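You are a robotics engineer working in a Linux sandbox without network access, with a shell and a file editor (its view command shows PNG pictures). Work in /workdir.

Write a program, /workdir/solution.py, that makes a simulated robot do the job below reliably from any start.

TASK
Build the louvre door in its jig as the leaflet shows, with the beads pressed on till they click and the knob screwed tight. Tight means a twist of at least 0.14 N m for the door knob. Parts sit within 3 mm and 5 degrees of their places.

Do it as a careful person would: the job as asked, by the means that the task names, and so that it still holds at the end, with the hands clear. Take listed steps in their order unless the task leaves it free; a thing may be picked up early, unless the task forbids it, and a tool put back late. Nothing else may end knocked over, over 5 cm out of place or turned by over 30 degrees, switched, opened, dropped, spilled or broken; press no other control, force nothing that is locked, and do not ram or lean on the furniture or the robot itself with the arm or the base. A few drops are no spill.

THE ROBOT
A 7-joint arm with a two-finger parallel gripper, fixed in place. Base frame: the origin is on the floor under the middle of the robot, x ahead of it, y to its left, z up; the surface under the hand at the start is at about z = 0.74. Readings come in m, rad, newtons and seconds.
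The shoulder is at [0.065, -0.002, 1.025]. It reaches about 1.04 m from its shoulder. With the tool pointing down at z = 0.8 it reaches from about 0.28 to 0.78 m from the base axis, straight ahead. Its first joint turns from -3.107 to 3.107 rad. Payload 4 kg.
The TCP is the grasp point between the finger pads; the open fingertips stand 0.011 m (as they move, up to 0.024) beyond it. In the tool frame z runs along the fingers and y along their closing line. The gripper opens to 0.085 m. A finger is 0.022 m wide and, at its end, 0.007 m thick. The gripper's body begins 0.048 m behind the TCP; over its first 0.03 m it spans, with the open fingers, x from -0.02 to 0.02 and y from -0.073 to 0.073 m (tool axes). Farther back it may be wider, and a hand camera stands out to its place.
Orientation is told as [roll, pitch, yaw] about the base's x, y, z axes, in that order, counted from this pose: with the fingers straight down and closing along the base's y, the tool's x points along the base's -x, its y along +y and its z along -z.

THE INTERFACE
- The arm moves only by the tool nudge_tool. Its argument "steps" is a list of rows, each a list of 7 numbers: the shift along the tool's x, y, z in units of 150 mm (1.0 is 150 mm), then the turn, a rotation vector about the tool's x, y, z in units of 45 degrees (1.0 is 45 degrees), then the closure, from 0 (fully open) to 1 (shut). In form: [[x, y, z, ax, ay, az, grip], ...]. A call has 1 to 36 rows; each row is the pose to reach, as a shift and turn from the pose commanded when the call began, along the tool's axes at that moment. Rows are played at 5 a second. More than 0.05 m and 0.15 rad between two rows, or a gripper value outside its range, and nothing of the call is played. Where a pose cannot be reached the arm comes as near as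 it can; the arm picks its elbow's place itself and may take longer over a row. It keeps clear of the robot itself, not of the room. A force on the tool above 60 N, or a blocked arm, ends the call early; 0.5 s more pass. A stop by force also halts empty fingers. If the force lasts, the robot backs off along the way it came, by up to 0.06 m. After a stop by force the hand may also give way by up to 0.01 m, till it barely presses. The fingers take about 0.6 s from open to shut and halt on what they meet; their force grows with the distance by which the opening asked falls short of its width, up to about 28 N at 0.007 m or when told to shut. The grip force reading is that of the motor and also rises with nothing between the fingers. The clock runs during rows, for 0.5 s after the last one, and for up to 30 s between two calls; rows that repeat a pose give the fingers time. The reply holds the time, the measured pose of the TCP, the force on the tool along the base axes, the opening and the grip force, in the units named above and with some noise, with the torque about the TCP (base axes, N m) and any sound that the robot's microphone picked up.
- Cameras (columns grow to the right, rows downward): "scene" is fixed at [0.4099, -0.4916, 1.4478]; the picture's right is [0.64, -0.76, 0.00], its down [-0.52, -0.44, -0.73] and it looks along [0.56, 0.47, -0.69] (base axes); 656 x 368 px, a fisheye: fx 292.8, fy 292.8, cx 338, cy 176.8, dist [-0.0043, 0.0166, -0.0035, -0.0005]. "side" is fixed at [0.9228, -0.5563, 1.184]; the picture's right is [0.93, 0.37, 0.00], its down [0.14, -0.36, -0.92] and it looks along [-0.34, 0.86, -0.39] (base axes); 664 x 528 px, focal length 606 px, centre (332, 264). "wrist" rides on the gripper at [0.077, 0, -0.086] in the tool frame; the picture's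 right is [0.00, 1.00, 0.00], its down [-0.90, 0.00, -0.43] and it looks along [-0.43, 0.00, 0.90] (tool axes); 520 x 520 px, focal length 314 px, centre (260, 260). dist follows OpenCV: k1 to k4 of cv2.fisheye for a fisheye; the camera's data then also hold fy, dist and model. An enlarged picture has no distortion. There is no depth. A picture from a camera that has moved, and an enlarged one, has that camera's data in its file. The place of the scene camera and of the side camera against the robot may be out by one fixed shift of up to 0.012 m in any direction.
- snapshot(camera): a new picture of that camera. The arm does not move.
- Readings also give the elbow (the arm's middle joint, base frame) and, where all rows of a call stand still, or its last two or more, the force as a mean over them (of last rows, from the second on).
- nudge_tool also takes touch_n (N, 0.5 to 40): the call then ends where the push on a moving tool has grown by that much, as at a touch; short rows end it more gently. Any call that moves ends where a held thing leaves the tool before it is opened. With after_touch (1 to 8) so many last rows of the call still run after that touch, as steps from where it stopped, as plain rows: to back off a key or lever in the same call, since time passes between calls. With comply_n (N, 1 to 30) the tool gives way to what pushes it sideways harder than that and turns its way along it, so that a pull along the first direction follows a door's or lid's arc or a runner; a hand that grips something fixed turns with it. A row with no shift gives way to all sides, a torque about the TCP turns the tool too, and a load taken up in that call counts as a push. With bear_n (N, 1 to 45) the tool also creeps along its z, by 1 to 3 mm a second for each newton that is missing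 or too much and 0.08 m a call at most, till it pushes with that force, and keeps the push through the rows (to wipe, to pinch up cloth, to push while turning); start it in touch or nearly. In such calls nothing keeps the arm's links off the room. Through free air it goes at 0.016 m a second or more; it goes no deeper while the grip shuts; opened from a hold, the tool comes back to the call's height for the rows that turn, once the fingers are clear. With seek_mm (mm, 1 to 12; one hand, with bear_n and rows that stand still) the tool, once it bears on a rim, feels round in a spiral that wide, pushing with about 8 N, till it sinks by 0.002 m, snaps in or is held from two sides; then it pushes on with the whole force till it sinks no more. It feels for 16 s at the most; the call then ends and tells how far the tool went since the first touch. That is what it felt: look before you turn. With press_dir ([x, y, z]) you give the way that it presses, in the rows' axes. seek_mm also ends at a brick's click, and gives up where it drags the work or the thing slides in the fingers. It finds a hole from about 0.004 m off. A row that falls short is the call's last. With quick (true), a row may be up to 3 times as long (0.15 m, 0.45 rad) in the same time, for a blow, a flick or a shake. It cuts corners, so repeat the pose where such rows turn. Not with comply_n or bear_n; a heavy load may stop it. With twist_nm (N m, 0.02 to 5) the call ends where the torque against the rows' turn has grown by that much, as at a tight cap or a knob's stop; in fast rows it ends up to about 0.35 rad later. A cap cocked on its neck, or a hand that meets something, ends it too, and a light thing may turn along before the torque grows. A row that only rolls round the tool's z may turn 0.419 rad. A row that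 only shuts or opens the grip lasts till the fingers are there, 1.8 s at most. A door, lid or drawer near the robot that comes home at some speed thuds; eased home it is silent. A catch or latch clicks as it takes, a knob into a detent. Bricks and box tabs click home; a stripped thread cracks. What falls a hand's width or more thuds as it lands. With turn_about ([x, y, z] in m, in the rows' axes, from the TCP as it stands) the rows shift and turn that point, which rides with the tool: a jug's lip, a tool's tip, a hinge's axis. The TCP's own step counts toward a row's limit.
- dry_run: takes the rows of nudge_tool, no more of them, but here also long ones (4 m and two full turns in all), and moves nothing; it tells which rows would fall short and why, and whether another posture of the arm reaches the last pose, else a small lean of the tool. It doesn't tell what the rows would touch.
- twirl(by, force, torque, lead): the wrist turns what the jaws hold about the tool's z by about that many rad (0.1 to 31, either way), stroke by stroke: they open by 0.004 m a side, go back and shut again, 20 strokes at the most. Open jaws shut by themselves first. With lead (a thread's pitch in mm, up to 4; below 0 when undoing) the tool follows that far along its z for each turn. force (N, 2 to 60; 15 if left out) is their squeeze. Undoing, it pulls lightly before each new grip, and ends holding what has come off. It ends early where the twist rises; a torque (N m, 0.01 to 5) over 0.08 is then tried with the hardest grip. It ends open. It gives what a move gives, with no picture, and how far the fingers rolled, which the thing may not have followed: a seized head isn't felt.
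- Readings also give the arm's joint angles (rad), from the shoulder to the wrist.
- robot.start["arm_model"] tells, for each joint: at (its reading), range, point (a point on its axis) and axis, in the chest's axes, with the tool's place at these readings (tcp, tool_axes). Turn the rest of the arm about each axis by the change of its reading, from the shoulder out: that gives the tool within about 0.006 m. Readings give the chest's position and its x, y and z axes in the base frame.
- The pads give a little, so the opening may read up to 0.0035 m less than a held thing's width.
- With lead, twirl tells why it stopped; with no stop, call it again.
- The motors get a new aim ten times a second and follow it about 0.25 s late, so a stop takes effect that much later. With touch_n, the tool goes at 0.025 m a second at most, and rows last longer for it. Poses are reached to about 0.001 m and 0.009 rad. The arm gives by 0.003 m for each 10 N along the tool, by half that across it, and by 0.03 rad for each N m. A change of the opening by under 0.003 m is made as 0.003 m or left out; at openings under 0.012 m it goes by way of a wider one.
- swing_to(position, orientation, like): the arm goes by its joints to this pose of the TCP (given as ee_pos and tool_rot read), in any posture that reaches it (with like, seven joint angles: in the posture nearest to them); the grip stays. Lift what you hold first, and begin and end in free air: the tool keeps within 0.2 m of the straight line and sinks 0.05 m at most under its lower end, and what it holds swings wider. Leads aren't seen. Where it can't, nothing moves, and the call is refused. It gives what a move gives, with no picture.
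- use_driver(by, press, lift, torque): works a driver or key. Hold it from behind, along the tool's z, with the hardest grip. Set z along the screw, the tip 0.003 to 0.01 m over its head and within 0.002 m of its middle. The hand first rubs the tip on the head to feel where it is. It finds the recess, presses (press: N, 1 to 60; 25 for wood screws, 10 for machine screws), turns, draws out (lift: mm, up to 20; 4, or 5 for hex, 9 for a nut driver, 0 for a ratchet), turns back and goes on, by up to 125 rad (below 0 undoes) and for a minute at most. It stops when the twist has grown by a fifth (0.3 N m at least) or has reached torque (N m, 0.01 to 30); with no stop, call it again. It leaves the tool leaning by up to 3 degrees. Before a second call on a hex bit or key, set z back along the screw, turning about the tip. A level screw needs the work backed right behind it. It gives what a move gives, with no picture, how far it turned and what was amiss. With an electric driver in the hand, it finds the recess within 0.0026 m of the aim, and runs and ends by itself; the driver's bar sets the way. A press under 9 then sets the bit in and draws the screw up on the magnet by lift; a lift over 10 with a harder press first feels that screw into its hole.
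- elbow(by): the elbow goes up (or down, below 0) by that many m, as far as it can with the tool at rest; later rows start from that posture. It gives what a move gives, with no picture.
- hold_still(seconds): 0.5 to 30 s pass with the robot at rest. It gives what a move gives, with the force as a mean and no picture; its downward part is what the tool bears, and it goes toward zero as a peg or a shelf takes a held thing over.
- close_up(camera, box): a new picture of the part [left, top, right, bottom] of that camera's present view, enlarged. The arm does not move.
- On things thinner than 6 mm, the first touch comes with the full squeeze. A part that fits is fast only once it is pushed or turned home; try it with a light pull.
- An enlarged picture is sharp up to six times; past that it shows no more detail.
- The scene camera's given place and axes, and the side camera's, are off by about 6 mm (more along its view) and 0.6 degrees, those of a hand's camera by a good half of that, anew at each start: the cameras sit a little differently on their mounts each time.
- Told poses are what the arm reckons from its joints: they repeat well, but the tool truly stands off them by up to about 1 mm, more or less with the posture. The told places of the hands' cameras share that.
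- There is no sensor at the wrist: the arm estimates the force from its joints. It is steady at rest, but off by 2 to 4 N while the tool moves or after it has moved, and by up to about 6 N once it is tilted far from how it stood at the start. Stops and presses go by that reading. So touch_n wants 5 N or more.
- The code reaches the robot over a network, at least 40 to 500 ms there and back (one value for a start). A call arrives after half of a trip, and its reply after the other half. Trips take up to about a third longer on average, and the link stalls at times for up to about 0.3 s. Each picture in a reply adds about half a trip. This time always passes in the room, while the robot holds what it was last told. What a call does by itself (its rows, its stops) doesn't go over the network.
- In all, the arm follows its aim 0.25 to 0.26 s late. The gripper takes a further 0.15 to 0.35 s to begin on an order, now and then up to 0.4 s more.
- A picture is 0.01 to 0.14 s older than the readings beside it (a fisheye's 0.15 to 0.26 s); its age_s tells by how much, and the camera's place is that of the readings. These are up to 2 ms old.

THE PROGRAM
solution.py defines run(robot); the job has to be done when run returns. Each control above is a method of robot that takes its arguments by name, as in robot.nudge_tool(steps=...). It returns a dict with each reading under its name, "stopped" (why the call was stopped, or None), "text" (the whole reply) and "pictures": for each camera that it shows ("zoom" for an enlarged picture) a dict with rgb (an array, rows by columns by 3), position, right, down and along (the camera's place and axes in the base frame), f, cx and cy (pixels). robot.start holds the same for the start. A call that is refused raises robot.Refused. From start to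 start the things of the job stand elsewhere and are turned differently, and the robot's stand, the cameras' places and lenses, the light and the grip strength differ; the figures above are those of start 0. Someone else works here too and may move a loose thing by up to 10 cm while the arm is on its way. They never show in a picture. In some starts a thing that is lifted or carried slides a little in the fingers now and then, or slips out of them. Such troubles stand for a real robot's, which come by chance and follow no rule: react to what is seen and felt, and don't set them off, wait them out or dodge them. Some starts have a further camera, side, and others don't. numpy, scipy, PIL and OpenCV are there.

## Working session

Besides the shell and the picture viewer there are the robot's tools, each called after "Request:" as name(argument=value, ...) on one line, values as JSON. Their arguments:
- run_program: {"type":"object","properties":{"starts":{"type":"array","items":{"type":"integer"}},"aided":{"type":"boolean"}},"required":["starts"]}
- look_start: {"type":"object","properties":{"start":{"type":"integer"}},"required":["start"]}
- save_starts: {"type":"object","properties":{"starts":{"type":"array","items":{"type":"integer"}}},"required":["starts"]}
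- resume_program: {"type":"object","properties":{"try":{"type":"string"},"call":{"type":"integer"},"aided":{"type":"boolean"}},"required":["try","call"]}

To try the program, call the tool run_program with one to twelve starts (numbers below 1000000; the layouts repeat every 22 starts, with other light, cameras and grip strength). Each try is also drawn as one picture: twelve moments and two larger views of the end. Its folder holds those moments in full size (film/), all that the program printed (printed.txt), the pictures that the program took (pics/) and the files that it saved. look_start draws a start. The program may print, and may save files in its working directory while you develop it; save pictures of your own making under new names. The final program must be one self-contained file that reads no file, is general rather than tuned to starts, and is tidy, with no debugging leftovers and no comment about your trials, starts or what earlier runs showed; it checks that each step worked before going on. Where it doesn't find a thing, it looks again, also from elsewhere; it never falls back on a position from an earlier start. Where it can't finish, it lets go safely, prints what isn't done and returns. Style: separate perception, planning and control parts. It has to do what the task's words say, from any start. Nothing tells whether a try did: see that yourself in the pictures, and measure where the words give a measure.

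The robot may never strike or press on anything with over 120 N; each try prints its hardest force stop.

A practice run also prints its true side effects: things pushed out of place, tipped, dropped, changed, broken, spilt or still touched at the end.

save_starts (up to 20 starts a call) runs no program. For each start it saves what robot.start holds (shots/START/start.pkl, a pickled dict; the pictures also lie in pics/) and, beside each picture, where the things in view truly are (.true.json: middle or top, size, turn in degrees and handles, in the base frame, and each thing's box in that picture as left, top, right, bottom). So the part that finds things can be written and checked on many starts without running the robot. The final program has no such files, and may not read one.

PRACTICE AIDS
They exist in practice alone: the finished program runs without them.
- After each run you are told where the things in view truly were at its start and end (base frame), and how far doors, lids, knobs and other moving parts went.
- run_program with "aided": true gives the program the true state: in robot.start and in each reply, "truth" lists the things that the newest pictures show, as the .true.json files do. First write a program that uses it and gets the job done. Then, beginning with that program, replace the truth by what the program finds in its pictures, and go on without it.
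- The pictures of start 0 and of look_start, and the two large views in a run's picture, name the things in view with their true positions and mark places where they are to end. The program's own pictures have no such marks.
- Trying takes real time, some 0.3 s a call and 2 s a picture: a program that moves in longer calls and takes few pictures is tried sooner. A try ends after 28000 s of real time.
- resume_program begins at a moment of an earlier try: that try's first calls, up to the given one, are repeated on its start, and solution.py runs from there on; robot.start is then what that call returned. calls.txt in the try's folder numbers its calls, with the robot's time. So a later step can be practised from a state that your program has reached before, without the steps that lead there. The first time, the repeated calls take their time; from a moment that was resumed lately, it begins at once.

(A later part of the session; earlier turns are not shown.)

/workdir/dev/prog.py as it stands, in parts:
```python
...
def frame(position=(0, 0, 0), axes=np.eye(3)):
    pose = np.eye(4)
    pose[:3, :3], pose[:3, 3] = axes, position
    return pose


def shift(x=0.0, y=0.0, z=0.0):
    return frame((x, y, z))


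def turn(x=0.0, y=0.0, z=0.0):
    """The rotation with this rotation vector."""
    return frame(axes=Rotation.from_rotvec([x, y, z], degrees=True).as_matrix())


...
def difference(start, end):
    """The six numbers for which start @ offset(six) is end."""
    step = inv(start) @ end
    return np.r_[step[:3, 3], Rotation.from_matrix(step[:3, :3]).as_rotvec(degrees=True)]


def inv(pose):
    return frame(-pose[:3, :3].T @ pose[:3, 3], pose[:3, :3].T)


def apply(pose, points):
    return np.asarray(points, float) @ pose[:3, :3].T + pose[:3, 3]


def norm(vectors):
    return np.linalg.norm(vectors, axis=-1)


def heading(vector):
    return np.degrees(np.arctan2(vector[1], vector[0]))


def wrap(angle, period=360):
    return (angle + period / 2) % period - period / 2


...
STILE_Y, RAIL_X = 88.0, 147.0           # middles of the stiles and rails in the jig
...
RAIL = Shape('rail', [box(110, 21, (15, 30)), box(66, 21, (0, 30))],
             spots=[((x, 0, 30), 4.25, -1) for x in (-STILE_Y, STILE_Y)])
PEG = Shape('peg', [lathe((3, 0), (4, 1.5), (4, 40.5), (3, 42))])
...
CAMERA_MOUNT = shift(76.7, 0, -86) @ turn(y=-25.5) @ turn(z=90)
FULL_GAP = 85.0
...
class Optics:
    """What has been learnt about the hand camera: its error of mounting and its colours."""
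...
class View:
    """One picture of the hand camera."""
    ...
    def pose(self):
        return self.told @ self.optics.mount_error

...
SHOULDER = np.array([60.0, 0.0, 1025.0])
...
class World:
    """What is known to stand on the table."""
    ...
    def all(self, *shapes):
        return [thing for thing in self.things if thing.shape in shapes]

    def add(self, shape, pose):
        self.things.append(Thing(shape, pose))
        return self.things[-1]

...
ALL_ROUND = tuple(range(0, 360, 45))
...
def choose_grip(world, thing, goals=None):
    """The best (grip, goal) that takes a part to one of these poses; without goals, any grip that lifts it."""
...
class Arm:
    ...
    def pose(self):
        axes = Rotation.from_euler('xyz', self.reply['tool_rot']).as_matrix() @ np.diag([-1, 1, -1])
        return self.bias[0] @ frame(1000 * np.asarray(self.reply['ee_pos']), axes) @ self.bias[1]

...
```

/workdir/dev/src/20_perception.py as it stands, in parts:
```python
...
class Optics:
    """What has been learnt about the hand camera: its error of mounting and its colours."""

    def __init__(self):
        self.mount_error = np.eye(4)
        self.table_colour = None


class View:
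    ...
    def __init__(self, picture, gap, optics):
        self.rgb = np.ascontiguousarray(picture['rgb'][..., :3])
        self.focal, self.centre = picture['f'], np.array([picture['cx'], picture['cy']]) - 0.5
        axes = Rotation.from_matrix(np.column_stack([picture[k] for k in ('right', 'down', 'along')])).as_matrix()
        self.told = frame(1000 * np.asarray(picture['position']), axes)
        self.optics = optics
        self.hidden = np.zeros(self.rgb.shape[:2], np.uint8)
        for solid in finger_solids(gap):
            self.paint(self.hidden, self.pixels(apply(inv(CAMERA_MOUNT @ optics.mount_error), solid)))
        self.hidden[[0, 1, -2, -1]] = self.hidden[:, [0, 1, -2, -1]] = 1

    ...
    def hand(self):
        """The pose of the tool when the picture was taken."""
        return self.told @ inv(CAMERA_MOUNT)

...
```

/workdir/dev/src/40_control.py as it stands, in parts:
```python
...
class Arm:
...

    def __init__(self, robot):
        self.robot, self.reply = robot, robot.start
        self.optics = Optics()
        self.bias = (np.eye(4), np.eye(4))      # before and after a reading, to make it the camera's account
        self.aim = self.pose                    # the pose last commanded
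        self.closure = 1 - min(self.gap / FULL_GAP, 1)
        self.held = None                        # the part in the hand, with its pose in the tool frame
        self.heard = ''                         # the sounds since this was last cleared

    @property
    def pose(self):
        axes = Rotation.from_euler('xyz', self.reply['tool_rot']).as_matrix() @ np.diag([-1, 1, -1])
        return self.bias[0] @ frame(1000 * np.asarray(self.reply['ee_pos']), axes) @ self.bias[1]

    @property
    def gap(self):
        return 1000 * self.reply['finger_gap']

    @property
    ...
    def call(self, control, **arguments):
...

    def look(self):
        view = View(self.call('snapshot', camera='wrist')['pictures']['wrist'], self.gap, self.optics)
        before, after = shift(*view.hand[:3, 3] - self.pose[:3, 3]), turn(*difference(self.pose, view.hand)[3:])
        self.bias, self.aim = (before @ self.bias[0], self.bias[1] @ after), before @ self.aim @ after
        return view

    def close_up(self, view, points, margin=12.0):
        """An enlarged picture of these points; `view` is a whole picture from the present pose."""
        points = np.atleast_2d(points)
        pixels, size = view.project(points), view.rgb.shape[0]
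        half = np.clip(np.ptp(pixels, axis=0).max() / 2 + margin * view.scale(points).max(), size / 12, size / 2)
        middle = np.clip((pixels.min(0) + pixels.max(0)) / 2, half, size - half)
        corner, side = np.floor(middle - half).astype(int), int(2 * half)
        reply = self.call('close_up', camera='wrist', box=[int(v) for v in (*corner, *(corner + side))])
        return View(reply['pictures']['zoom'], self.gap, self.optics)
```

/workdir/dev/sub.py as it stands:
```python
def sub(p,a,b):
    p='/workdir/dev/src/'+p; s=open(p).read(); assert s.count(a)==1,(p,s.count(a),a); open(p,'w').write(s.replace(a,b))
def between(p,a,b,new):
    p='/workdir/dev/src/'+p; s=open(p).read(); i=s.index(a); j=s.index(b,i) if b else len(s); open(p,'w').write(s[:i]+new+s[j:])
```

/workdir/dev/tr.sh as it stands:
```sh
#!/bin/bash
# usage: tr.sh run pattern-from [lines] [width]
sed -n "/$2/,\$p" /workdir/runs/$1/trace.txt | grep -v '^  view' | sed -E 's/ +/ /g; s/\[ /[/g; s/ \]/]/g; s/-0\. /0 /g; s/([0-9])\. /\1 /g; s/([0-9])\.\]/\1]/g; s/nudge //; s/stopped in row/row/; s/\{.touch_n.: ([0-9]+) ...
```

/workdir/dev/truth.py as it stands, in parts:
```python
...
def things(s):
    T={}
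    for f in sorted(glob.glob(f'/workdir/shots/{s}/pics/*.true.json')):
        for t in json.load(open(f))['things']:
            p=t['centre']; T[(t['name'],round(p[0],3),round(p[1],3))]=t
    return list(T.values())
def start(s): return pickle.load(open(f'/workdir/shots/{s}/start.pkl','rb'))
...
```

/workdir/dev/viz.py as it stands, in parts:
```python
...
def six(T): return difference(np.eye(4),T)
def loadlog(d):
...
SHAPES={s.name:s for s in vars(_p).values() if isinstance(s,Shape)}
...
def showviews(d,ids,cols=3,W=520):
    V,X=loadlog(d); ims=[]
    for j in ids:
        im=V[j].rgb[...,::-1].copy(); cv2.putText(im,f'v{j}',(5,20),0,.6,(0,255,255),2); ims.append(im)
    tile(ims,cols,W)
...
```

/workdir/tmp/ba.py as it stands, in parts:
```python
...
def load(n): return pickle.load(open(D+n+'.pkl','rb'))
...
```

```bash
cd /workdir && cat > tmp/q2.py <<'E'
import sys; sys.path.insert(0,'dev')
from viz import *
for s in range(0,26):
    S=pickle.load(open(f'shots/{s}/start.pkl','rb'))
    v=View(S['pictures']['wrist'],85,Optics())
    axes = Rotation.from_euler('xyz', S['tool_rot']).as_matrix() @ np.diag([-1, 1, -1])
    P=frame(1000*np.asarray(S['ee_pos']),axes)
    print(s,difference(P,v.hand), S['tool_rot'], S['pictures']['wrist']['f'])
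E
python3 tmp/q2.py; head -c 1500 runs/022_start14/calls.txt; ls runs/022_start14/pics | head -5; cat runs/022_start14/pics/$(ls runs/022_start14/pics | grep json | head -1)
python3 - <<'E'
import pickle,numpy as np,sys
sys.path.insert(0,'/workdir/dev')
from viz import *
for r in (14,3,8,13):
    C=pickle.load(open(f'/workdir/runs/022_start{r}/ckpt.pkl','rb'))
    print(r, six(C[0]['optics']['mount_error']))
    for c in C[::2]: print('  ',c['step'],six(c['arm'][1][0])[:3],six(c['arm'][1][1])[3:], six(c['arm'][0])[3:])
E
```

```text
0 [ 0.91 -0.55  0.12  0.06 -0.06 -0.03] [0.0, 0.0, 0.0] 314.1
1 [ 0.77 -0.66  0.28 -0.02 -0.02 -0.05] [0.0, 0.0, -0.002] 314.1
2 [ 1.06  1.1   0.25 -0.02  0.04 -0.05] [0.0, 0.0, 0.0] 314.1
3 [-0.41 -0.96  0.29 -0.04 -0.01  0.02] [0.0, 0.0, 0.0] 314.1
4 [ 0.77  1.62  0.48 -0.04 -0.03 -0.08] [0.0, -0.001, -0.002] 314.1
5 [ 2.01 -0.65  0.81 -0.1   0.01 -0.  ] [0.0, 0.0, 0.0] 314.1
6 [ 0.96 -0.63 -0.02 -0.05  0.01 -0.06] [-0.005, -0.003, 0.002] 314.1
7 [-1.21 -0.08  0.19  0.11 -0.01 -0.01] [0.002, 0.0, 0.0] 314.1
8 [-0.86 -1.02  0.34  0.05 -0.04 -0.04] [0.0, 0.0, 0.0] 314.1
9 [ 0.95 -0.37  0.16 -0.02  0.01 -0.06] [0.002, -0.002, -0.002] 314.1
10 [-0.03  1.79  0.66 -0.13  0.04 -0.07] [0.0, 0.0, 0.0] 314.1
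11 [-0.54 -1.33  0.15 -0.02  0.11  0.04] [0.0, 0.0, 0.0] 314.1
12 [ 1.01  0.14  0.18  0.01  0.09 -0.07] [0.0, 0.002, 0.002] 314.1
13 [-1.05  0.7   0.16  0.03  0.08  0.02] [0.002, -0.002, 0.0] 314.1
14 [-0.85  0.74  3.95  0.04  0.08  0.07] [0.0, -0.002, 0.0] 314.1
15 [ 1.52 -0.42  0.22 -0.09  0.02 -0.01] [0.0, 0.0, -0.001] 314.1
16 [ 0.58 -0.82  0.38  0.03 -0.01 -0.09] [0.0, 0.0, 0.0] 314.1
17 [ 1.45  0.08  0.35  0.08  0.03 -0.07] [0.0, 0.0, 0.0] 314.1
18 [ 0.43 -0.65  0.17 -0.12  0.04  0.13] [-0.004, -0.005, 0.005] 314.1
19 [ 0.31 -1.14  0.39  0.05  0.03 -0.05] [0.002, 0.002, 0.0] 314.1
20 [ 1.17 -0.51  0.2  -0.1  -0.15  0.12] [0.0, 0.0, 0.0] 314.1
21 [ 1.12 -1.01  0.42  0.04  0.01  0.03] [0.0, 0.0, 0.0] 314.1
22 [-1.01 -0.48 -0.1  -0.05 -0.    0.1 ] [-0.002, 0.0, 0.002] 314.1
23 [ 0.58 -1.4   0.18  0.11  0.06 -0.01] [0.0, 0.0, -0.002] 314.1
24 [ 0.25  1.25  0.24 -0.02  0.03 -0.01] [0.0, 0.0, 0.0] 314.1
25 [ 1.22 -0.08  0.12 -0.03  0.01 -0.02] [0.0, 0.0, -0.002] 314.1
1 5.4 s nudge_tool
2 5.5 s snapshot
3 8.3 s nudge_tool
4 8.4 s snapshot
5 11.1 s nudge_tool
6 11.2 s snapshot
7 13.9 s nudge_tool
8 14.0 s snapshot
9 16.7 s nudge_tool
10 16.8 s snapshot
11 19.5 s nudge_tool
12 19.6 s snapshot
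13 25.7 s nudge_tool
14 29.5 s nudge_tool
15 30.7 s nudge_tool
16 30.8 s snapshot
17 33.9 s nudge_tool
18 35.1 s nudge_tool
19 35.2 s snapshot
20 38.3 s nudge_tool
21 39.5 s nudge_tool
22 39.7 s snapshot
23 42.8 s nudge_tool
24 44.0 s nudge_tool
25 44.1 s snapshot
26 47.2 s nudge_tool
27 47.4 s snapshot
28 50.4 s nudge_tool
29 51.7 s nudge_tool
30 51.8 s snapshot
31 62.6 s nudge_tool
32 63.8 s nudge_tool
33 63.9 s snapshot
34 68.4 s nudge_tool
35 68.5 s snapshot
36 71.0 s nudge_tool
37 71.1 s snapshot
38 75.4 s nudge_tool
39 75.5 s snapshot
40 78.6 s nudge_tool
41 78.7 s snapshot
42 83.0 s nudge_tool
43 83.1 s snapshot
44 94.6 s nudge_tool
45 95.9 s nudge_tool
46 96.0 s snapshot
47 99.0 s nudge_tool
48 101.6 s nudge_tool
49 101.7 s snapshot
50 105.1 s nudge_tool
51 106.9 s nudge_tool
52 108.9 s nudge_tool
53 113.2 s nudge_tool
54 113.3 s snapshot
55 116.4 s nudge_tool
56 118.2 s nudge_tool
57 120.2 s nudge_tool
58 121.4 s nudge_tool
59 121.6 s snapshot
60 127.0 s nudge_tool
61 127.1 s snapshot
62 130.2 s nudge_tool
63 132.9 s nudge_tool
64 133.0 s snapshot
65 135.9 s nudge_tool
66 137.9 s nudge_tool
67 140.0 s nudge_tool
68 144.2 s nudge_tool
69 144.3 s snapshot
70 147.4 s nudge_tool
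71 149.2 s nudge_tool
72 151.3 s nudge_tool
73 151.4 s snapshot
74 155000_scene.json
000_scene.png
000_side.json
000_side.png
000_wrist.json
{"position": [0.4101, -0.4984, 1.4453], "right": [0.15, -0.9887, 0.0], "down": [-0.8114, -0.1231, -0.5713], "along": [0.5649, 0.0857, -0.8207], "f": 292.8, "cx": 338.0, "cy": 176.8, "fy": 292.8, "dist": [-0.0043, 0.0166, -0.0035, -0.0005], "model": "fisheye", "age_s": 0.18}14 [ -0.8    3.04 -12.17   0.16   0.08  -0.53]
   0 [-0.7   2.2  -3.97] [-0.04  0.03  0.04] [ 127.02 -127.4     0.04]
   2 [-0.65  2.37 -3.72] [-0.1   0.02  0.02] [ 126.71 -127.25   -0.64]
   4 [-1.06  0.87 -4.02] [-0.1  -0.02  0.1 ] [-177.02   -0.17  -31.53]
   6 [-2.44  0.94 -3.59] [-0.08 -0.04  0.12] [178.38  -0.1    2.09]
   8 [-2.56  0.93 -3.59] [-0.03  0.01  0.03] [179.13  -0.3    1.09]
   10 [-2.24  3.06 -2.86] [-0.02  0.01  0.06] [-160.05    0.08   -0.1 ]
   12 [-2.47  3.19 -2.64] [-0.    0.05 -0.  ] [-159.96    0.26    0.01]
   14 [-2.15  3.5  -2.48] [-0.06  0.06  0.05] [-159.95    0.17    0.04]
   16 [-2.11  3.35 -2.72] [-0.05 -0.01  0.11] [-160.03    0.05    0.1 ]
   18 [-0.89  2.46 -3.96] [-0.1   0.07  0.09] [-127.21  127.19    0.2 ]
3 [-0.21  3.4  -6.15 -0.22  0.39 -0.21]
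   0 [ 0.4  -1.04 -0.15] [-0.04 -0.03  0.09] [ 127.57 -126.77   -0.06]
   2 [ 0.52 -1.15  0.04] [ 0.01 -0.01 -0.01] [ 126.77 -126.77    0.03]
   4 [ 0.81 -1.09 -0.41] [-0.03  0.01  0.04] [179.96   0.25  -0.14]
   6 [ 0.48 -0.89  0.02] [-0.   -0.01 -0.05] [177.95   0.11   2.47]
   8 [ 0.6  -1.05  0.01] [ 0.09  0.   -0.  ] [164.86 -68.27   1.29]
   10 [ 0.72 -1.23 -0.33] [ 0.05  0.   -0.01] [-159.86   -0.04   -0.06]
   12 [ 0.33 -1.1  -0.19] [0.04 0.02 0.03] [-159.97    0.04   -0.1 ]
   14 [ 0.86 -1.02 -0.32] [ 0.03  0.02 -0.08] [-160.02   -0.3    -0.12]
   16 [ 0.47 -1.16 -0.29] [-0.01  0.05 -0.01] [-160.16    0.09    0.03]
   18 [ 0.35 -1.23 -0.39] [ 0.08  0.02 -0.02] [-126.81  127.32    0.43]
8 [-0.96 -1.09  1.42  0.1  -0.37 -0.16]
   0 [ 1.36 -1.19 -0.48] [0.02 0.08 0.04] [-166.47   68.33   -0.12]
   2 [ 0.87 -1.49 -0.09] [-0.02  0.07  0.  ] [165.76 -68.79   0.06]
   4 [ 0.92 -0.83  0.02] [-0.02  0.07  0.02] [-166.28  -68.65   -0.23]
   6 [ 0.79 -1.11 -0.25] [-0.04  0.06  0.04] [-162.69  -67.51  -16.32]
   8 [ 1.17 -0.96 -0.02] [-0.06  0.04  0.04] [-162.73  -67.69  -16.13]
   10 [ 0.81 -1.36 -0.55] [ 0.04  0.04 -0.03] [-148.87  -61.6    11.03]
   12 [ 0.9  -1.05 -0.7 ] [0.02 0.04 0.05] [-148.91  -61.62   10.9 ]
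   14 [ 0.97 -0.83 -0.39] [ 0.01  0.08 -0.02] [-148.92  -61.51   10.88]
   16 [ 1.08 -0.94 -0.48] [-0.1   0.08  0.05] [-148.96  -61.6    10.66]
   18 [ 0.91 -1.13 -0.41] [-0.07  0.07  0.05] [-165.76   68.86   -0.73]
13 [-0.68  3.47 -0.03  0.24  0.3   0.27]
   0 [1.41 0.48 0.07] [-0.06 -0.02  0.  ] [166.56 -68.17  -0.07]
   2 [ 1.28  0.76 -0.48] [0.03 0.02 0.05] [166.14 -68.76   0.18]
   4 [ 1.2   0.61 -0.2 ] [ 0.04 -0.03  0.06] [166.3   68.7   -0.33]
   6 [ 0.94  0.69 -0.24] [-0.06  0.04 -0.01] [165.66  68.82   1.67]
   8 [ 1.16  0.8  -0.51] [0.03 0.04 0.02] [179.25  -0.14   1.18]
   10 [ 1.12  0.69 -0.15] [-0.05  0.07  0.02] [-148.99  -61.71   10.85]
   12 [ 0.98  0.6  -0.01] [0.06 0.   0.06] [-148.84  -61.61   11.08]
   14 [ 1.29  0.64 -0.13] [ 0.03 -0.    0.03] [-148.98  -61.52   10.87]
   16 [ 0.98  0.67 -0.19] [0.02 0.12 0.01] [-148.89  -61.6    10.95]
   18 [ 1.09  0.51 -0.01] [-0.02  0.05  0.01] [166.29 -68.74  -0.26]
```

```bash
cd /workdir && for r in 022_start6 022_start9 019_start18; do echo "#### $r"; grep -n -B9 'does not go down' runs/$r/trace.txt | grep -v '  view' | sed -E 's/ +/ /g' | cut -c1-210 | head -14; done; for s in 4 5 10 11 12; do echo "## $s"; cat runs/022_start$s/printed.txt | head -20; done
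```

```text
#### 022_start6
54- fit14 knob stile v[17] d=[-0.99 0.19 0.24 -0.03 -0.11 0.14] sup=0.90/0.87 n=257
55- #45 nudge n=11 {'touch_n': 9} F=[-1.9 0.5 0.2] gap=55.9 | err=[-0.3 0.4 0.7 0.1 -0. 0. ]
56- #46 nudge n=4 F=[-1.7 0.2 0. ] gap=44.0 | err=[-0.1 0.2 0.3 0.1 0.1 -0.1]
57- #47 nudge n=7 F=[ 0.4 -0.9 -4.9] gap=44.0 | err=[-0.4 0.2 0.2 0.1 -0. 0. ] part=[-256.1 -5.6 32.4]
58- #48 nudge n=19 F=[-2.2 1.4 -1.8] gap=44.0 | err=[ 0.3 0.4 -0.1 -0.1 0.2 -0.3] part=[ 0.4 -88.5 22.1]
60- fit15 knob stile v[18] d=[-0.31 -0.6 0.69 -0.42 -0.03 -0.04] sup=0.90/0.97 n=209
61- #50 nudge n=13 {'touch_n': 12} F=[-2. -0.2 -2.9] gap=44.0 stopped in row 12: TOUCH' | err=[ -0.4 -0.1 -12. 0.1 0.4 -0.2] part=[ -0.1 -88.9 4.9]
62:!! the stile does not go down
63-Traceback (most recent call last):
64- File "solution.py", line 1505, in run
65- tr(f'== {k} {f.__name__} {a}'); f(*a); break
66- ~^^^^
67- File "solution.py", line 1303, in stile
68: raise Setback('the stile does not go down')
#### 022_start9
150- #112 nudge n=11 {'touch_n': 9} F=[-1.8 -1.6 -1. ] gap=61.2 | err=[-0.5 0.1 -0.1 -0.1 0.2 -0.2]
151- #113 nudge n=4 F=[-1.5 -1.8 -0.5] gap=42.0 | err=[-0.4 -0.1 0.4 -0.1 0.2 0.2]
152- #114 nudge n=7 F=[-1.8 -1.9 -2.9] gap=42.0 | err=[-0.6 -0.1 0.1 -0.1 0.2 0.2] part=[-298.1 12.7 32.8]
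153- #115 nudge n=15 F=[-1.9 -0.1 -2.1] gap=42.0 | err=[-1.6 0. 0.4 0.1 0.1 0.2] part=[147. -1.6 37.6]
154- #116 nudge n=3 F=[-2. -1.3 -2.3] gap=42.0 | err=[ 0.9 -0.2 -0. 0.1 0.1 0.2] part=[146.7 0.9 38. ]
156- fit38 rail v[35] d=[ 0.09 -0.26 -0.08 -0.02 0.16 -0.17] sup=0.98/0.92 n=205
157- #118 nudge n=22 {'touch_n': 14} F=[-3.2 -1.7 -0.4] gap=42.0 | err=[-0.5 0.1 -0.4 -0.1 -0.2 0.1] part=[148.4 0.7 12.2]
158- #119 nudge n=10 {'touch_n': 14} F=[ 0.3 0.5 -0.2] gap=42.0 stopped in row 9: TOUCH' | err=[ 0.8 0.2 -12.3 -0.1 0. 0.1] part=[147.3 0.7 4.3]
159:!! the rail does not go down
160-Traceback (most recent call last):
161- File "solution.py", line 1505, in run
162- tr(f'== {k} {f.__name__} {a}'); f(*a); break
163- ~^^^^
164- File "solution.py", line 1322, in rail
#### 019_start18
113- fit48 plain stile v[26] d=[-1.27 -0.28 0.37 0.03 -0.04 0.14] sup=0.89/0.85 n=272
114- #66 nudge n=12 {'touch_n': 9} F=[-0.4 -1.1 7.1] gap=65.2 | err=[ 0.2 -0.5 -6.2 -0.6 0.4 -0.1]
115- #67 nudge n=4 F=[-1.2 -2.9 12.3] gap=44.0 | err=[ 0.6 -0.4 -9.4 -0.2 0.2 -0.1]
116- #68 nudge n=7 F=[ 0.2 -1.8 -3. ] gap=44.0 | err=[ 0.1 -0. -0.6 -0. -0. -0. ] part=[-321.8 -16.9 33.8]
117- #69 nudge n=19 F=[ 0.2 -0.4 -3.6] gap=44.0 | err=[ 0. -0.1 1.1 -0.2 -0.1 0.1] part=[-0. 88. 20.9]
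118- #70 nudge n=3 F=[-0.4 0.5 -3.1] gap=44.0 | err=[ 0.3 -0.4 -0.8 0.3 0.3 -0.4] part=[ 0.5 88.5 22.8]
120- fit49 plain stile v[27] d=[-2.27 0.34 -6.81 1.83 2.43 -0.16] sup=0.89/0.97 n=216
121- #72 nudge n=13 {'touch_n': 12} F=[-1.2 -1.4 -2.2] gap=44.0 stopped in row 11: TOUCH' | err=[ 0.2 1.8 -14.4 -0.5 -0. -0. ] part=[-0.4 87.3 7.5]
122:!! the stile does not go down
## 4
0 no clear way
END Setback('no clear way')
## 5
1 no way to take the plain stile
3 the fingers have missed the rail
3 the fingers have missed the rail
3 the fingers have missed the rail
5 no way to take the peg
5 no way to take the peg
5 no way to take the peg
END KeyError(('rail', 1))
## 10
7 no way to take the peg
7 no way to take the peg
7 no way to take the peg
## 11
7 no way to take the peg
7 no way to take the peg
7 no way to take the peg
END IndexError('list index out of range')
## 12
3 the fingers have missed the rail
3 no way to take the rail
3 no way to take the rail
4 no way to take the peg
4 no way to take the peg
4 no way to take the peg
END KeyError(('rail', 1))
```

```bash
cd /workdir && cat > tmp/q3.py <<'E'
import sys; sys.path.insert(0,'dev')
from viz import *
def world_at(run,step):
    C=pickle.load(open(f'runs/{run}/ckpt.pkl','rb')); c=[c for c in C if c['step']==step][0]
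    w=World(); w.table=c['table']; w.clutter=c['clutter']
    for n,p in c['things']: w.add(SHAPES[n],p)
    return w,c
if __name__=='__main__':
  for run in ('022_start10','022_start11','022_start5','022_start12'):
    w,c=world_at(run,7); J=c['jig']
    print(run,'jig',six(J))
    fitted=[w.things[i] for i in c['fitted'].values()]
    for t in w.all(PEG):
        if t in fitted: continue
        print(' peg',six(t.pose),'r',norm((t.position-SHOULDER)[:2]))
        g,_=choose_grip(w,t); print('   any grip',g is not None)
        for x,y in ((1,1),(1,-1),(-1,1),(-1,-1)):
            place=J@shift(x*RAIL_X,y*STILE_Y)
            g,goal=choose_grip(w,t,[place @ turn(z=yaw) for yaw in ALL_ROUND]); print('   ',x,y,round(norm((place[:3,3]-SHOULDER)[:2])),g is not None, end='')
        print()
E
python3 tmp/q3.py
```

```text
022_start10 jig [413.61 345.11 752.4    0.01   0.01 -44.94]
 peg [208.4  745.49 746.02  -0.     0.    45.09] r 760.117362432673
   any grip True
    1 1 602 False    1 -1 434 False    -1 1 599 False    -1 -1 430 True
022_start11 jig [519.89 235.6  751.43   0.     0.01 -45.06]
 peg [315.18 635.81 745.99   0.     0.    44.97] r 685.1074243267359
   any grip True
    1 1 655 False    1 -1 506 False    -1 1 580 False    -1 -1 404 FalseTraceback (most recent call last):
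  File "/workdir/tmp/q3.py", line 10, in <module>
    w,c=world_at(run,7); J=c['jig']
        ~~~~~~~~^^^^^^^
  File "/workdir/tmp/q3.py", line 4, in world_at
    C=pickle.load(open(f'runs/{run}/ckpt.pkl','rb')); c=[c for c in C if c['step']==step][0]
                                                        ~~~~~~~~~~~~~~~~~~~~~~~~~~~~~~~~~^^^
IndexError: list index out of range
```

```bash
cd /workdir && grep -n -E '^==|touch_n.: 1[24]|fit' runs/022_start9/trace.txt | sed -E 's/ +/ /g' | cut -c1-200 | tail -42 | grep -v 'sup=0.[0-6]'; ls runs/022_start9/film runs/022_start6/film; for s in 3 8 13 14 10 11 2 5 12; do grep -h -E "touch_n.: 12" runs/022_start$s/trace.txt | head -2 | sed -E 's/ +/ /g' | cut -c1-200; done
```

```text
47: fit8 knob stile v[17] d=[ 6.4 -0.02 0.01 -0. 0. 0.32] sup=0.96/0.86 n=202
49: fit10 plain stile v[17] d=[0.45 0.06 0.01 0. 0. 0.32] sup=0.76/0.47 n=206
50: fit11 plain stile v[17] d=[-2.06 0.11 0.01 0. 0. 0.33] sup=0.71/0.37 n=208
51: fit12 plain stile v[17] d=[ 5.98 -0.08 0.01 -0. -0. 0.31] sup=0.77/0.24 n=203
57: fit14 knob stile v[18] d=[-0.42 0.3 0.21 -0.02 0.09 0.07] sup=0.95/0.93 n=257
63: fit15 knob stile v[19] d=[ 0.41 -0.15 0.19 -0.63 -0.24 0.07] sup=0.94/0.97 n=209
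64: #53 nudge n=13 {'touch_n': 12} F=[-1.7 -1. -2.3] gap=44.0 stopped in row 13: TOUCH' | err=[ 0. 0.9 -6.7 0.3 -0.1 -0. ] part=[ 0.1 -88.4 -0.3]
68: fit16 knob stile v[20] d=[ 0.01 0.1 0.54 -0.03 0.13 -0.03] sup=0.93/0.93 n=254
69:== 1 stile []
73: fit17 knob stile v[21] d=[-7.08 -1.71 0. 0. 0. 0.31] sup=0.73/0.19 n=205
75: fit19 knob stile v[21] d=[ 7.06 1.73 0. -0. -0. 0.31] sup=0.81/0.44 n=203
76: fit20 knob stile v[21] d=[-4.72 1.61 0. -0. -0. 0.31] sup=0.74/0.57 n=211
77: fit21 plain stile v[21] d=[-6.88 -1.73 -0. 0. 0. 0.31] sup=0.94/0.86 n=205
79: fit23 plain stile v[21] d=[ 7.08 1.71 0. -0. -0. 0.3 ] sup=0.74/0.20 n=204
84: fit25 plain stile v[22] d=[-0.06 0.16 0.14 0.02 -0.05 0.02] sup=0.90/0.90 n=264
90: fit26 plain stile v[23] d=[ 0.24 0.32 0.01 1.02 -0.02 0.11] sup=0.92/0.97 n=199
91: #68 nudge n=13 {'touch_n': 12} F=[-3.3 -1. 0. ] gap=44.0 stopped in row 13: TOUCH' | err=[ 0.5 1.2 -7.3 0.7 -0.1 -0.1] part=[ 0.4 88.4 0.3]
96: fit27 plain stile v[24] d=[ 0.02 0.15 -0.2 0.04 -0.17 -0.11] sup=0.90/0.91 n=264
97:== 2 rail [-1]
100: fit28 rail v[25] d=[-0.06 1.49 0.01 -0. -0. -0.66] sup=0.97/0.89 n=170
106:== 2 rail [-1]
109: fit30 rail v[27] d=[-2.74 2.14 -0. 0. -0. 0.22] sup=0.98/0.87 n=136
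113: fit31 rail v[28] d=[ 0.19 0.02 0.2 0. -0.03 0.02] sup=0.98/0.84 n=271
119: fit32 rail v[29] d=[ 0.01 -0.32 -1.03 -0.02 -0.05 0.09] sup=0.97/0.92 n=203
120: #88 nudge n=22 {'touch_n': 14} F=[-0.5 -2.9 0.2] gap=42.0 | err=[-0.3 -0. -0.6 0.2 -0.2 0.1] part=[-148.4 0.9 12.4]
121: #89 nudge n=10 {'touch_n': 14} F=[-1.2 -2.2 1.6] gap=42.0 stopped in row 10: TOUCH' | err=[ 0.3 -0.5 -7.6 0.1 -0. 0.1] part=[-147.6 0.3 -0.4]
125: fit33 rail v[30] d=[-0.28 -0.28 0. 0. -0.02 -0.08] sup=0.99/0.92 n=268
126:== 3 rail [1]
129: fit34 rail v[31] d=[-0.2 -0.87 0.03 -0. 0. 0.19] sup=0.99/0.89 n=204
134: fit35 rail v[32] d=[ 0.36 -0.34 0.66 0.04 -0. 0.04] sup=0.98/0.91 n=214
145: fit36 rail v[33] d=[ 0.15 0.48 -0. -0. 0. -0.05] sup=0.98/0.89 n=177
149: fit37 rail v[34] d=[ 0.19 0.06 -0.04 0. -0.03 0.04] sup=0.99/0.92 n=271
156: fit38 rail v[35] d=[ 0.09 -0.26 -0.08 -0.02 0.16 -0.17] sup=0.98/0.92 n=205
157: #118 nudge n=22 {'touch_n': 14} F=[-3.2 -1.7 -0.4] gap=42.0 | err=[-0.5 0.1 -0.4 -0.1 -0.2 0.1] part=[148.4 0.7 12.2]
158: #119 nudge n=10 {'touch_n': 14} F=[ 0.3 0.5 -0.2] gap=42.0 stopped in row 9: TOUCH' | err=[ 0.8 0.2 -12.3 -0.1 0. 0.1] part=[147.3 0.7 4.3]
runs/022_start6/film:
00_0s.png
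01_8s.png
02_22s.png
03_28s.png
04_42s.png
05_48s.png
06_64s.png
07_72s.png
08_94s.png
09_100s.png
10_113s.png
11_116s.png

runs/022_start9/film:
00_0s.png
01_18s.png
02_38s.png
03_48s.png
04_74s.png
05_103s.png
06_124s.png
07_150s.png
08_185s.png
09_209s.png
10_251s.png
11_285s.png
 #48 nudge n=13 {'touch_n': 12} F=[ 0.3 0.2 -0.2] gap=43.9 stopped in row 12: TOUCH' | err=[-0.2 -0.1 -7.2 0.1 0.1 0.1] part=[ -0.2 -88.8 0.2]
 #64 nudge n=11 {'touch_n': 12} F=[-0.5 0.7 0.6] gap=43.9 stopped in row 11: TOUCH' | err=[ 0.1 1. -6.8 -0. -0.4 -0.1] part=[-0.3 88. -0.2]
 #47 nudge n=12 {'touch_n': 12} F=[-1.2 0.8 -0.4] gap=44.0 stopped in row 12: TOUCH' | err=[-0.3 -0.5 -6.6 -0.2 -0.1 -0.1] part=[ -0.3 -88.7 -0.4]
 #62 nudge n=12 {'touch_n': 12} F=[-0.4 -0.3 1.5] gap=44.0 stopped in row 12: TOUCH' | err=[-0.2 1.4 -6.7 0.2 0.1 0.1] part=[-0.2 87.8 -0.3]
 #50 nudge n=13 {'touch_n': 12} F=[ 0.5 -0.2 -0.7] gap=43.9 stopped in row 13: TOUCH' | err=[-0.1 -0.6 -6.9 0.1 0.1 0. ] part=[ 0.1 -88.4 -0.1]
 #64 nudge n=12 {'touch_n': 12} F=[ 0.7 0. -1.1] gap=43.9 stopped in row 12: TOUCH' | err=[-0.3 0.7 -7.2 -0.2 -0.1 -0. ] part=[-0.3 88.2 0.2]
 #55 nudge n=12 {'touch_n': 12} F=[-1.8 0.8 -1.7] gap=44.0 stopped in row 12: TOUCH' | err=[-0. -0.9 -6.9 -0.3 -0. -0.1] part=[ 0. -88.3 -0.1]
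 #70 nudge n=12 {'touch_n': 12} F=[-0.7 0. -0.6] gap=44.0 stopped in row 12: TOUCH' | err=[-0.6 0.8 -6.8 0. 0. 0. ] part=[-0.6 88.3 -0.2]
 #58 nudge n=12 {'touch_n': 12} F=[-0.3 1.9 0. ] gap=44.1 stopped in row 12: TOUCH' | err=[ 0.7 -0.6 -7.7 -0.4 0.1 0.1] part=[ 0.8 -88.8 0.7]
 #74 nudge n=13 {'touch_n': 12} F=[-0.8 -0.9 -0.5] gap=44.1 stopped in row 13: TOUCH' | err=[ 0.2 1.1 -7.7 0.2 -0.1 0. ] part=[ 0.1 88.2 0.8]
 #50 nudge n=13 {'touch_n': 12} F=[-1.9 1.7 -1.9] gap=44.0 stopped in row 13: TOUCH' | err=[ 0.4 -0.7 -7.6 -0.1 -0. -0.1] part=[ 0.3 -88.4 0.6]
 #67 nudge n=12 {'touch_n': 12} F=[-1. -0.3 -2.6] gap=44.0 stopped in row 12: TOUCH' | err=[ 0.1 0.9 -7. 0.3 -0.3 -0. ] part=[-0.1 88.4 -0. ]
 #53 nudge n=12 {'touch_n': 12} F=[ 0.2 2.5 -0.9] gap=44.1 stopped in row 12: TOUCH' | err=[-0.4 -0.3 -6.8 0. 0.2 0. ] part=[ -0.3 -88.7 -0.2]
 #68 nudge n=11 {'touch_n': 12} F=[-0.8 -0.1 -2.3] gap=44.1 stopped in row 11: TOUCH' | err=[ 0.6 0.5 -7.7 0.1 -0.1 0.1] part=[ 0.5 88.7 0.7]
 #56 nudge n=12 {'touch_n': 12} F=[ 0. 1.4 -2.6] gap=44.0 stopped in row 11: TOUCH' | err=[ 0.3 -0.3 -7.4 -0.2 -0.2 -0.2] part=[ 0.1 -88.8 0.4]
 #112 nudge n=13 {'touch_n': 12} F=[-1.7 0.9 -0.8] gap=44.0 stopped in row 13: TOUCH' | err=[-0. 1.2 -7.7 0.1 -0. -0.1] part=[-0. 88. 0.7]
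 #49 nudge n=12 {'touch_n': 12} F=[-0.6 -0.5 -2.1] gap=44.1 stopped in row 12: TOUCH' | err=[-0.1 -0.9 -7.3 -0.2 0. -0. ] part=[ -0.1 -88.3 0.3]
 #65 nudge n=12 {'touch_n': 12} F=[-0.3 0.3 -2.2] gap=44.1 stopped in row 12: TOUCH' | err=[ 0.5 0.2 -7.3 0.2 -0.2 -0.1] part=[ 0.3 89.1 0.3]
```

```bash
cd /workdir && cat dev/truth.py | head -40; cat > tmp/q4.py <<'E'
import sys,json,glob; sys.path.insert(0,'dev')
from viz import *
for s in range(22):
    T={}
    for f in glob.glob(f'shots/{s}/pics/*.true.json'):
        d=json.load(open(f)); d=d['things'] if isinstance(d,dict) and 'things' in d else d
        for t in d:
            if s==0 and not T: print(t)
            T[(t['name'],str(np.round(t.get('middle',t.get('top')),2)))]=t
    out=[]
    for (n,_),t in T.items():
        if 'slat' in n or 'peg' in n and 'block' not in n: continue
        p=1000*np.array(t.get('middle',t.get('top')))-SHOULDER
        if norm(p[:2])>760: out.append(f"{n} r={norm(p[:2]):.0f} rel={wrap(t.get('turn',t.get('turn_deg',0))-heading(p),180):.0f}")
    print(s,out)
E
python3 tmp/q4.py
```

```text
import json,glob,numpy as np,pickle
def things(s):
    T={}
    for f in sorted(glob.glob(f'/workdir/shots/{s}/pics/*.true.json')):
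        for t in json.load(open(f))['things']:
            p=t['centre']; T[(t['name'],round(p[0],3),round(p[1],3))]=t
    return list(T.values())
def start(s): return pickle.load(open(f'/workdir/shots/{s}/start.pkl','rb'))
if __name__=='__main__':
  for s in range(22):
    st=start(s); T=things(s)
    sl=[t['centre'] for t in T if 'slat' in t['name']]; pg=[t['centre'] for t in T if 'peg' in t['name']]
    print(s,np.round(st['ee_pos'],2),list(st['pictures'])[2:],np.round(st['chest position'],2),'slats',np.round(np.mean(sl,0)[:2],2) if sl else '',[t['yaw'] for t in T if 'slat' in t['name']][:1],'pegs',np.round(np.mean(pg,0)[:2],2) if pg else '','|',' '.join(f"{t['name'].split()[-1] if 'stile' not in t['name'] else t['name'][:1]+'st'}({t['centre'][0]:.2f},{t['centre'][1]:.2f},{t['yaw']:.0f})" for t in T if 'slat' not in t['name'] and 'peg' not in t['name']))
{'name': 'knob stile', 'centre': [0.353, 0.497, 0.761], 'size': [0.336, 0.044, 0.042], 'yaw': 46.0, 'tilt': 0, 'foot_top_z': [0.74, 0.782], 'box': [243, 178, 418, 334]}Traceback (most recent call last):
  File "/workdir/tmp/q4.py", line 9, in <module>
    T[(t['name'],str(np.round(t.get('middle',t.get('top')),2)))]=t
                     ~~~~~~~~^^^^^^^^^^^^^^^^^^^^^^^^^^^^^^^^
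    return _wrapfunc(a, 'round', decimals=decimals, out=out)
    return _wrapit(obj, method, *args, **kwds)
    result = getattr(arr, method)(*args, **kwds)
TypeError: unsupported operand type(s) for *: 'NoneType' and 'float'
```

```bash
cd /workdir && cat > tmp/q4.py <<'E'
import sys,json,glob; sys.path.insert(0,'dev')
from viz import *
import truth
for s in list(range(26))+[44,45]:
    out=[]
    for t in truth.things(s):
        n=t['name']
        p=1000*np.array(t['centre'])-SHOULDER
        if norm(p[:2])>760: out.append(f"{n.split()[-1]} r={norm(p[:2]):.0f} rel={wrap(t['yaw']-heading(p),180):.0f}")
    print(s,'; '.join(out))
E
python3 tmp/q4.py
```

```text
0 rail r=939 rel=-89
1 rail r=796 rel=48
2 rail r=913 rel=62
3 rail r=832 rel=27
4 rail r=779 rel=74
5 rail r=846 rel=-19
6 rail r=871 rel=22
7 rail r=893 rel=48
8 rail r=919 rel=-82
9 rail r=824 rel=34
10 rail r=796 rel=34
11 rail r=903 rel=43
12 rail r=995 rel=57
13 rail r=826 rel=26
14 rail r=789 rel=13; rail r=838 rel=69
15 rail r=860 rel=76
16 rail r=950 rel=-47
17 rail r=885 rel=17
18 rail r=922 rel=29
19 rail r=792 rel=13
20 rail r=831 rel=-10
21 
22 rail r=939 rel=-89
23 rail r=796 rel=48
24 rail r=913 rel=62
25 rail r=832 rel=27
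44 rail r=939 rel=-89
45 rail r=796 rel=48
```

```bash
cd /workdir && dev/tr.sh 022_start5 '== 3 rail' 14 170; cat > tmp/q5.py <<'E'
import sys; sys.path.insert(0,'dev'); sys.path.insert(0,'tmp')
from viz import *
from q3 import world_at
import truth
for run,step in (('022_start5',3),('022_start12',3)):
    w,c=world_at(run,step); J=c['jig']; fitted=[w.things[i] for i in c['fitted'].values()]
    for t in w.all(RAIL):
        if t in fitted: continue
        p=t.position-SHOULDER
        print(run,six(t.pose),norm(p[:2]),wrap(heading(t.pose[:3,0])-heading(p),180))
        g,_=choose_grip(w,t)
        print(' grip',six(g.pose),g.opening)
    print([(t['name'],t['centre'],t['yaw']) for t in truth.things(int(run.split('start')[1])) if 'rail' in t['name']])
E
python3 tmp/q5.py
```

```text
== 3 rail [1]
 #135 n=16 F=[0.9 -0.3 0.1] gap=54.5 | err=[-0.1 0.1 0 0.3 0.3 0]
 fit75 rail v[38] d=[0 -0.84 0 0 0 0.45] sup=0.99/0.89 n=208
 #137 n=4 F=[1 0.1 -0.4] gap=62.5 | err=[0 0.1 -0.2 0.3 0.2 -0.1]
 #138 n=16 F=[0.3 0 0.2] gap=62.5 | err=[-0.5 0 -0.2 -0.1 -0.1 0.2]
 fit76 rail v[39] d=[0.11 -0.04 -0.37 -0.01 -0.03 0] sup=0.98/0.92 n=218
 #140 n=13 T9 F=[1.1 -0.4 -0.8] gap=62.5 | err=[-0.4 0.1 -0.2 -0.2 0 0.2]
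 #141 n=4 F=[0.5 -0.2 2.3] gap=0.0 | err=[0.9 2.4 -4.4 -0.4 0.1 -0.2]
 #142 n=4 F=[0.7 -1 -0.2] gap=62.0 | err=[0.8 2.2 -4.5 -0.4 0 -0.2]
 #143 n=7 F=[0.3 -0.8 -0.9] gap=62.0 | err=[0 -0.2 -0.4 0.1 0 -0.2]
!! the fingers have missed the rail
== 3 rail [1]
 #144 n=16 F=[1 -1.3 -1.3] gap=62.0 | err=[0.3 0.4 -0.4 0 0.3 -0.2]
 fit77 rail v[40] d=[0.39 -0.11 -0.01 0 0 0.57] sup=0.90/0.90 n=181
022_start5 [ 711.66 -536.03  740.      0.      0.     31.26] 843.7962910536223 70.70235279023171
 grip [-28.83   6.71  48.31 161.44   2.24  14.12] 62.0
[('door rail', [0.714, -0.536, 0.755], 122.0), ('door rail', [0.381, 0.279, 0.755], 16.0)]
022_start12 [1011.    274.    740.      0.      0.    163.79] 989.6853768299751 -32.28148972475651
 grip [  38.65   10.87   47.65   17.78 -130.19   33.01] 62.0
[('door rail', [1.016, 0.275, 0.755], 73.0), ('door rail', [0.158, 0.61, 0.755], 54.0)]
```

```bash
cd /workdir && dev/tr.sh 022_start4 '== 0 stile' 40 170 | grep -v 'sup=0.[0-7]' | head -16; cat > tmp/q6.py <<'E'
import sys; sys.path.insert(0,'dev'); sys.path.insert(0,'tmp')
from viz import *
from q3 import world_at
V,X=loadlog('022_start4')
J=X['J']; print(six(J))
for n,p in X['things']:
    if n not in('slat','peg'): print(n,difference(J,p))
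print(X['fits'][-1][2],difference(J,X['fits'][-1][4]))
print('hand',difference(J,V[len(V)-1].hand))
showviews('022_start4',[len(V)-2,len(V)-1],2)
E
python3 tmp/q6.py
```

```text
== 0 stile []
 #42 n=20 F=[-0.1 0.3 -0.5] gap=85.1 | err=[-0.1 0.1 0.9 0 -0.3 0.1]
 fit8 knob stile v[18] d=[5.26 2.07 0 0 0 0.01] sup=0.98/0.95 n=172
 #44 n=4 F=[0 0.4 -0.9] gap=64.0 | err=[-0.1 0.4 0.5 0 -0.2 0.2]
 #45 n=10 F=[-1.2 -0.6 -0.2] gap=64.4 | err=[-0.1 0.9 0.1 0.1 -0.1 0.1]
 fit14 knob stile v[19] d=[0.21 -0.11 -0.04 0 0.03 -0.02] sup=0.89/0.92 n=240
 #47 n=13 T9 F=[0.2 -0.8 -0.5] gap=64.0 | err=[-0.3 1.1 0.6 0.2 -0.1 0.1]
 #48 n=4 F=[0.1 -0.9 -0.2] gap=44.0 | err=[-0.2 1.6 0.1 0 -0.1 -0.1]
 #49 n=7 F=[-0.3 0 -2.1] gap=44.0 | err=[0.1 1.1 0.2 -0.1 -0.2 0.1] part=[-246.3 264.6 32.6]
!! no clear way
Traceback (most recent call last):
 File "solution.py", line 1505, in run
 tr(f'== {k} {f.__name__} {a}'); f(*a); break
 ~^^^^
 File "solution.py", line 1300, in stile
 self.handler.hover(goal @ shift(z=22))
[484.7  -98.48 751.96   0.01   0.   -90.03]
leaflet [  3.4  248.3  -11.98  -0.01  -0.01  -0.05]
jig [0. 0. 0. 0. 0. 0.]
fences [0. 0. 0. 0. 0. 0.]
slat rack [343.57 -93.53 -11.91  -0.01  -0.    90.03]
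plain stile [-326.56  166.14  -12.02   -0.01   -0.     92.23]
rail [-454.44  -81.92  -12.02    0.01   -0.01 -127.25]
rail [ 358.42  203.48  -11.93    0.01   -0.01 -142.88]
bead [ 344.51   19.47    0.08    0.01   -0.01 -179.9 ]
bead [ 344.48   73.47    0.08    0.01   -0.01 -179.9 ]
peg block [-411.54  120.1   -12.03   -0.01   -0.     90.03]
bead rest [ 344.5    43.47  -11.92    0.01   -0.01 -179.9 ]
knob [-41.58 209.28 -11.99  -0.01   0.   113.9 ]
knob stile [-247.41  264.68  -12.06   -0.03    0.02   89.08]
hand [-247.68  224.48   73.8  -128.32 -126.16    0.26]
```

```bash
cd /workdir && grep -n "CAMERA_MOUNT" dev/src/* dev/tails/* dev/viz.py && grep -n "left the tool" -r runs/*/trace.txt | cut -c1-330 && python3 - <<'E'
import sys; sys.path.insert(0,'dev')
from sub import *
sub('20_perception.py','''    """What has been learnt about the hand camera: its error of mounting and its colours."""

    def __init__(self):
        self.mount_error = np.eye(4)
''','''    """What has been learnt about the hand camera: its place on the tool, the error of that, and its colours."""

    def __init__(self):
        self.mount = CAMERA_MOUNT
        self.mount_error = np.eye(4)
''')
sub('20_perception.py','apply(inv(CAMERA_MOUNT @ optics.mount_error), solid)','apply(inv(optics.mount @ optics.mount_error), solid)')
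sub('20_perception.py','self.told @ inv(CAMERA_MOUNT)','self.told @ inv(self.optics.mount)')
between('40_control.py','    def __init__(self, robot):','    @property\n    def gap','''    def __init__(self, robot):
        self.robot, self.reply = robot, robot.start
        self.optics = Optics()
        self.bias = np.zeros(3)                 # what the camera's account adds to the tool's position
        self.accounts = []                      # for each picture, the tool's pose as read and as the camera tells it
        self.aim = self.pose                    # the pose last commanded
        self.closure = 1 - min(self.gap / FULL_GAP, 1)
        self.held = None                        # the part in the hand, with its pose in the tool frame
        self.heard = ''                         # the sounds since this was last cleared

    @property
    def pose(self):
        axes = Rotation.from_euler('xyz', self.reply['tool_rot']).as_matrix() @ np.diag([-1, 1, -1])
        return frame(1000 * np.asarray(self.reply['ee_pos']) + self.bias, axes)

''')
between('40_control.py','    def look(self):','    def close_up','''    def look(self):
        view = View(self.call('snapshot', camera='wrist')['pictures']['wrist'], self.gap, self.optics)
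        self.accounts.append((shift(*-self.bias) @ self.pose, view.told @ inv(CAMERA_MOUNT)))
        bias, displacement = reconcile(self.accounts)
        self.aim, self.bias = shift(*bias - self.bias) @ self.aim, bias
        self.optics.mount = shift(*displacement) @ CAMERA_MOUNT
        return view

''')
open('dev/src/22_fit.py','a').write('''

def reconcile(accounts):
    """The two shifts, in the base frame and in the tool frame, that lead from the first pose of each pair to the second."""
    terms = np.vstack([np.c_[np.eye(3), read[:3, :3]] for read, _ in accounts] + [np.diag([0.2, 0.2, 1, 0.1, 0.1, 0.05])])
    gaps = np.concatenate([told[:3, 3] - read[:3, 3] for read, told in accounts] + [np.zeros(6)])
    return np.linalg.lstsq(terms, gaps, rcond=None)[0].reshape(2, 3)
''')
E
```

```text
dev/src/10_kit.py:48:CAMERA_MOUNT = shift(76.7, 0, -86) @ turn(y=-25.5) @ turn(z=90)
dev/src/20_perception.py:24:            self.paint(self.hidden, self.pixels(apply(inv(CAMERA_MOUNT @ optics.mount_error), solid)))
dev/src/20_perception.py:34:        return self.told @ inv(CAMERA_MOUNT)
dev/src/30_planning.py:115:            pose = shift(*target) @ axes @ shift(*-(ray + CAMERA_MOUNT[:3, 3]))
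runs/022_start2/trace.txt:108:  #81 nudge n=16  F=[-0.1  2.   0.3] gap=8.4 stopped in row 11: the held thing left the tool; the commanded pose is now the measured one  | err=[ 15.9 -74.8   1.    0.2   0.3 -18.2] part=[-222.   16.   37.]
```

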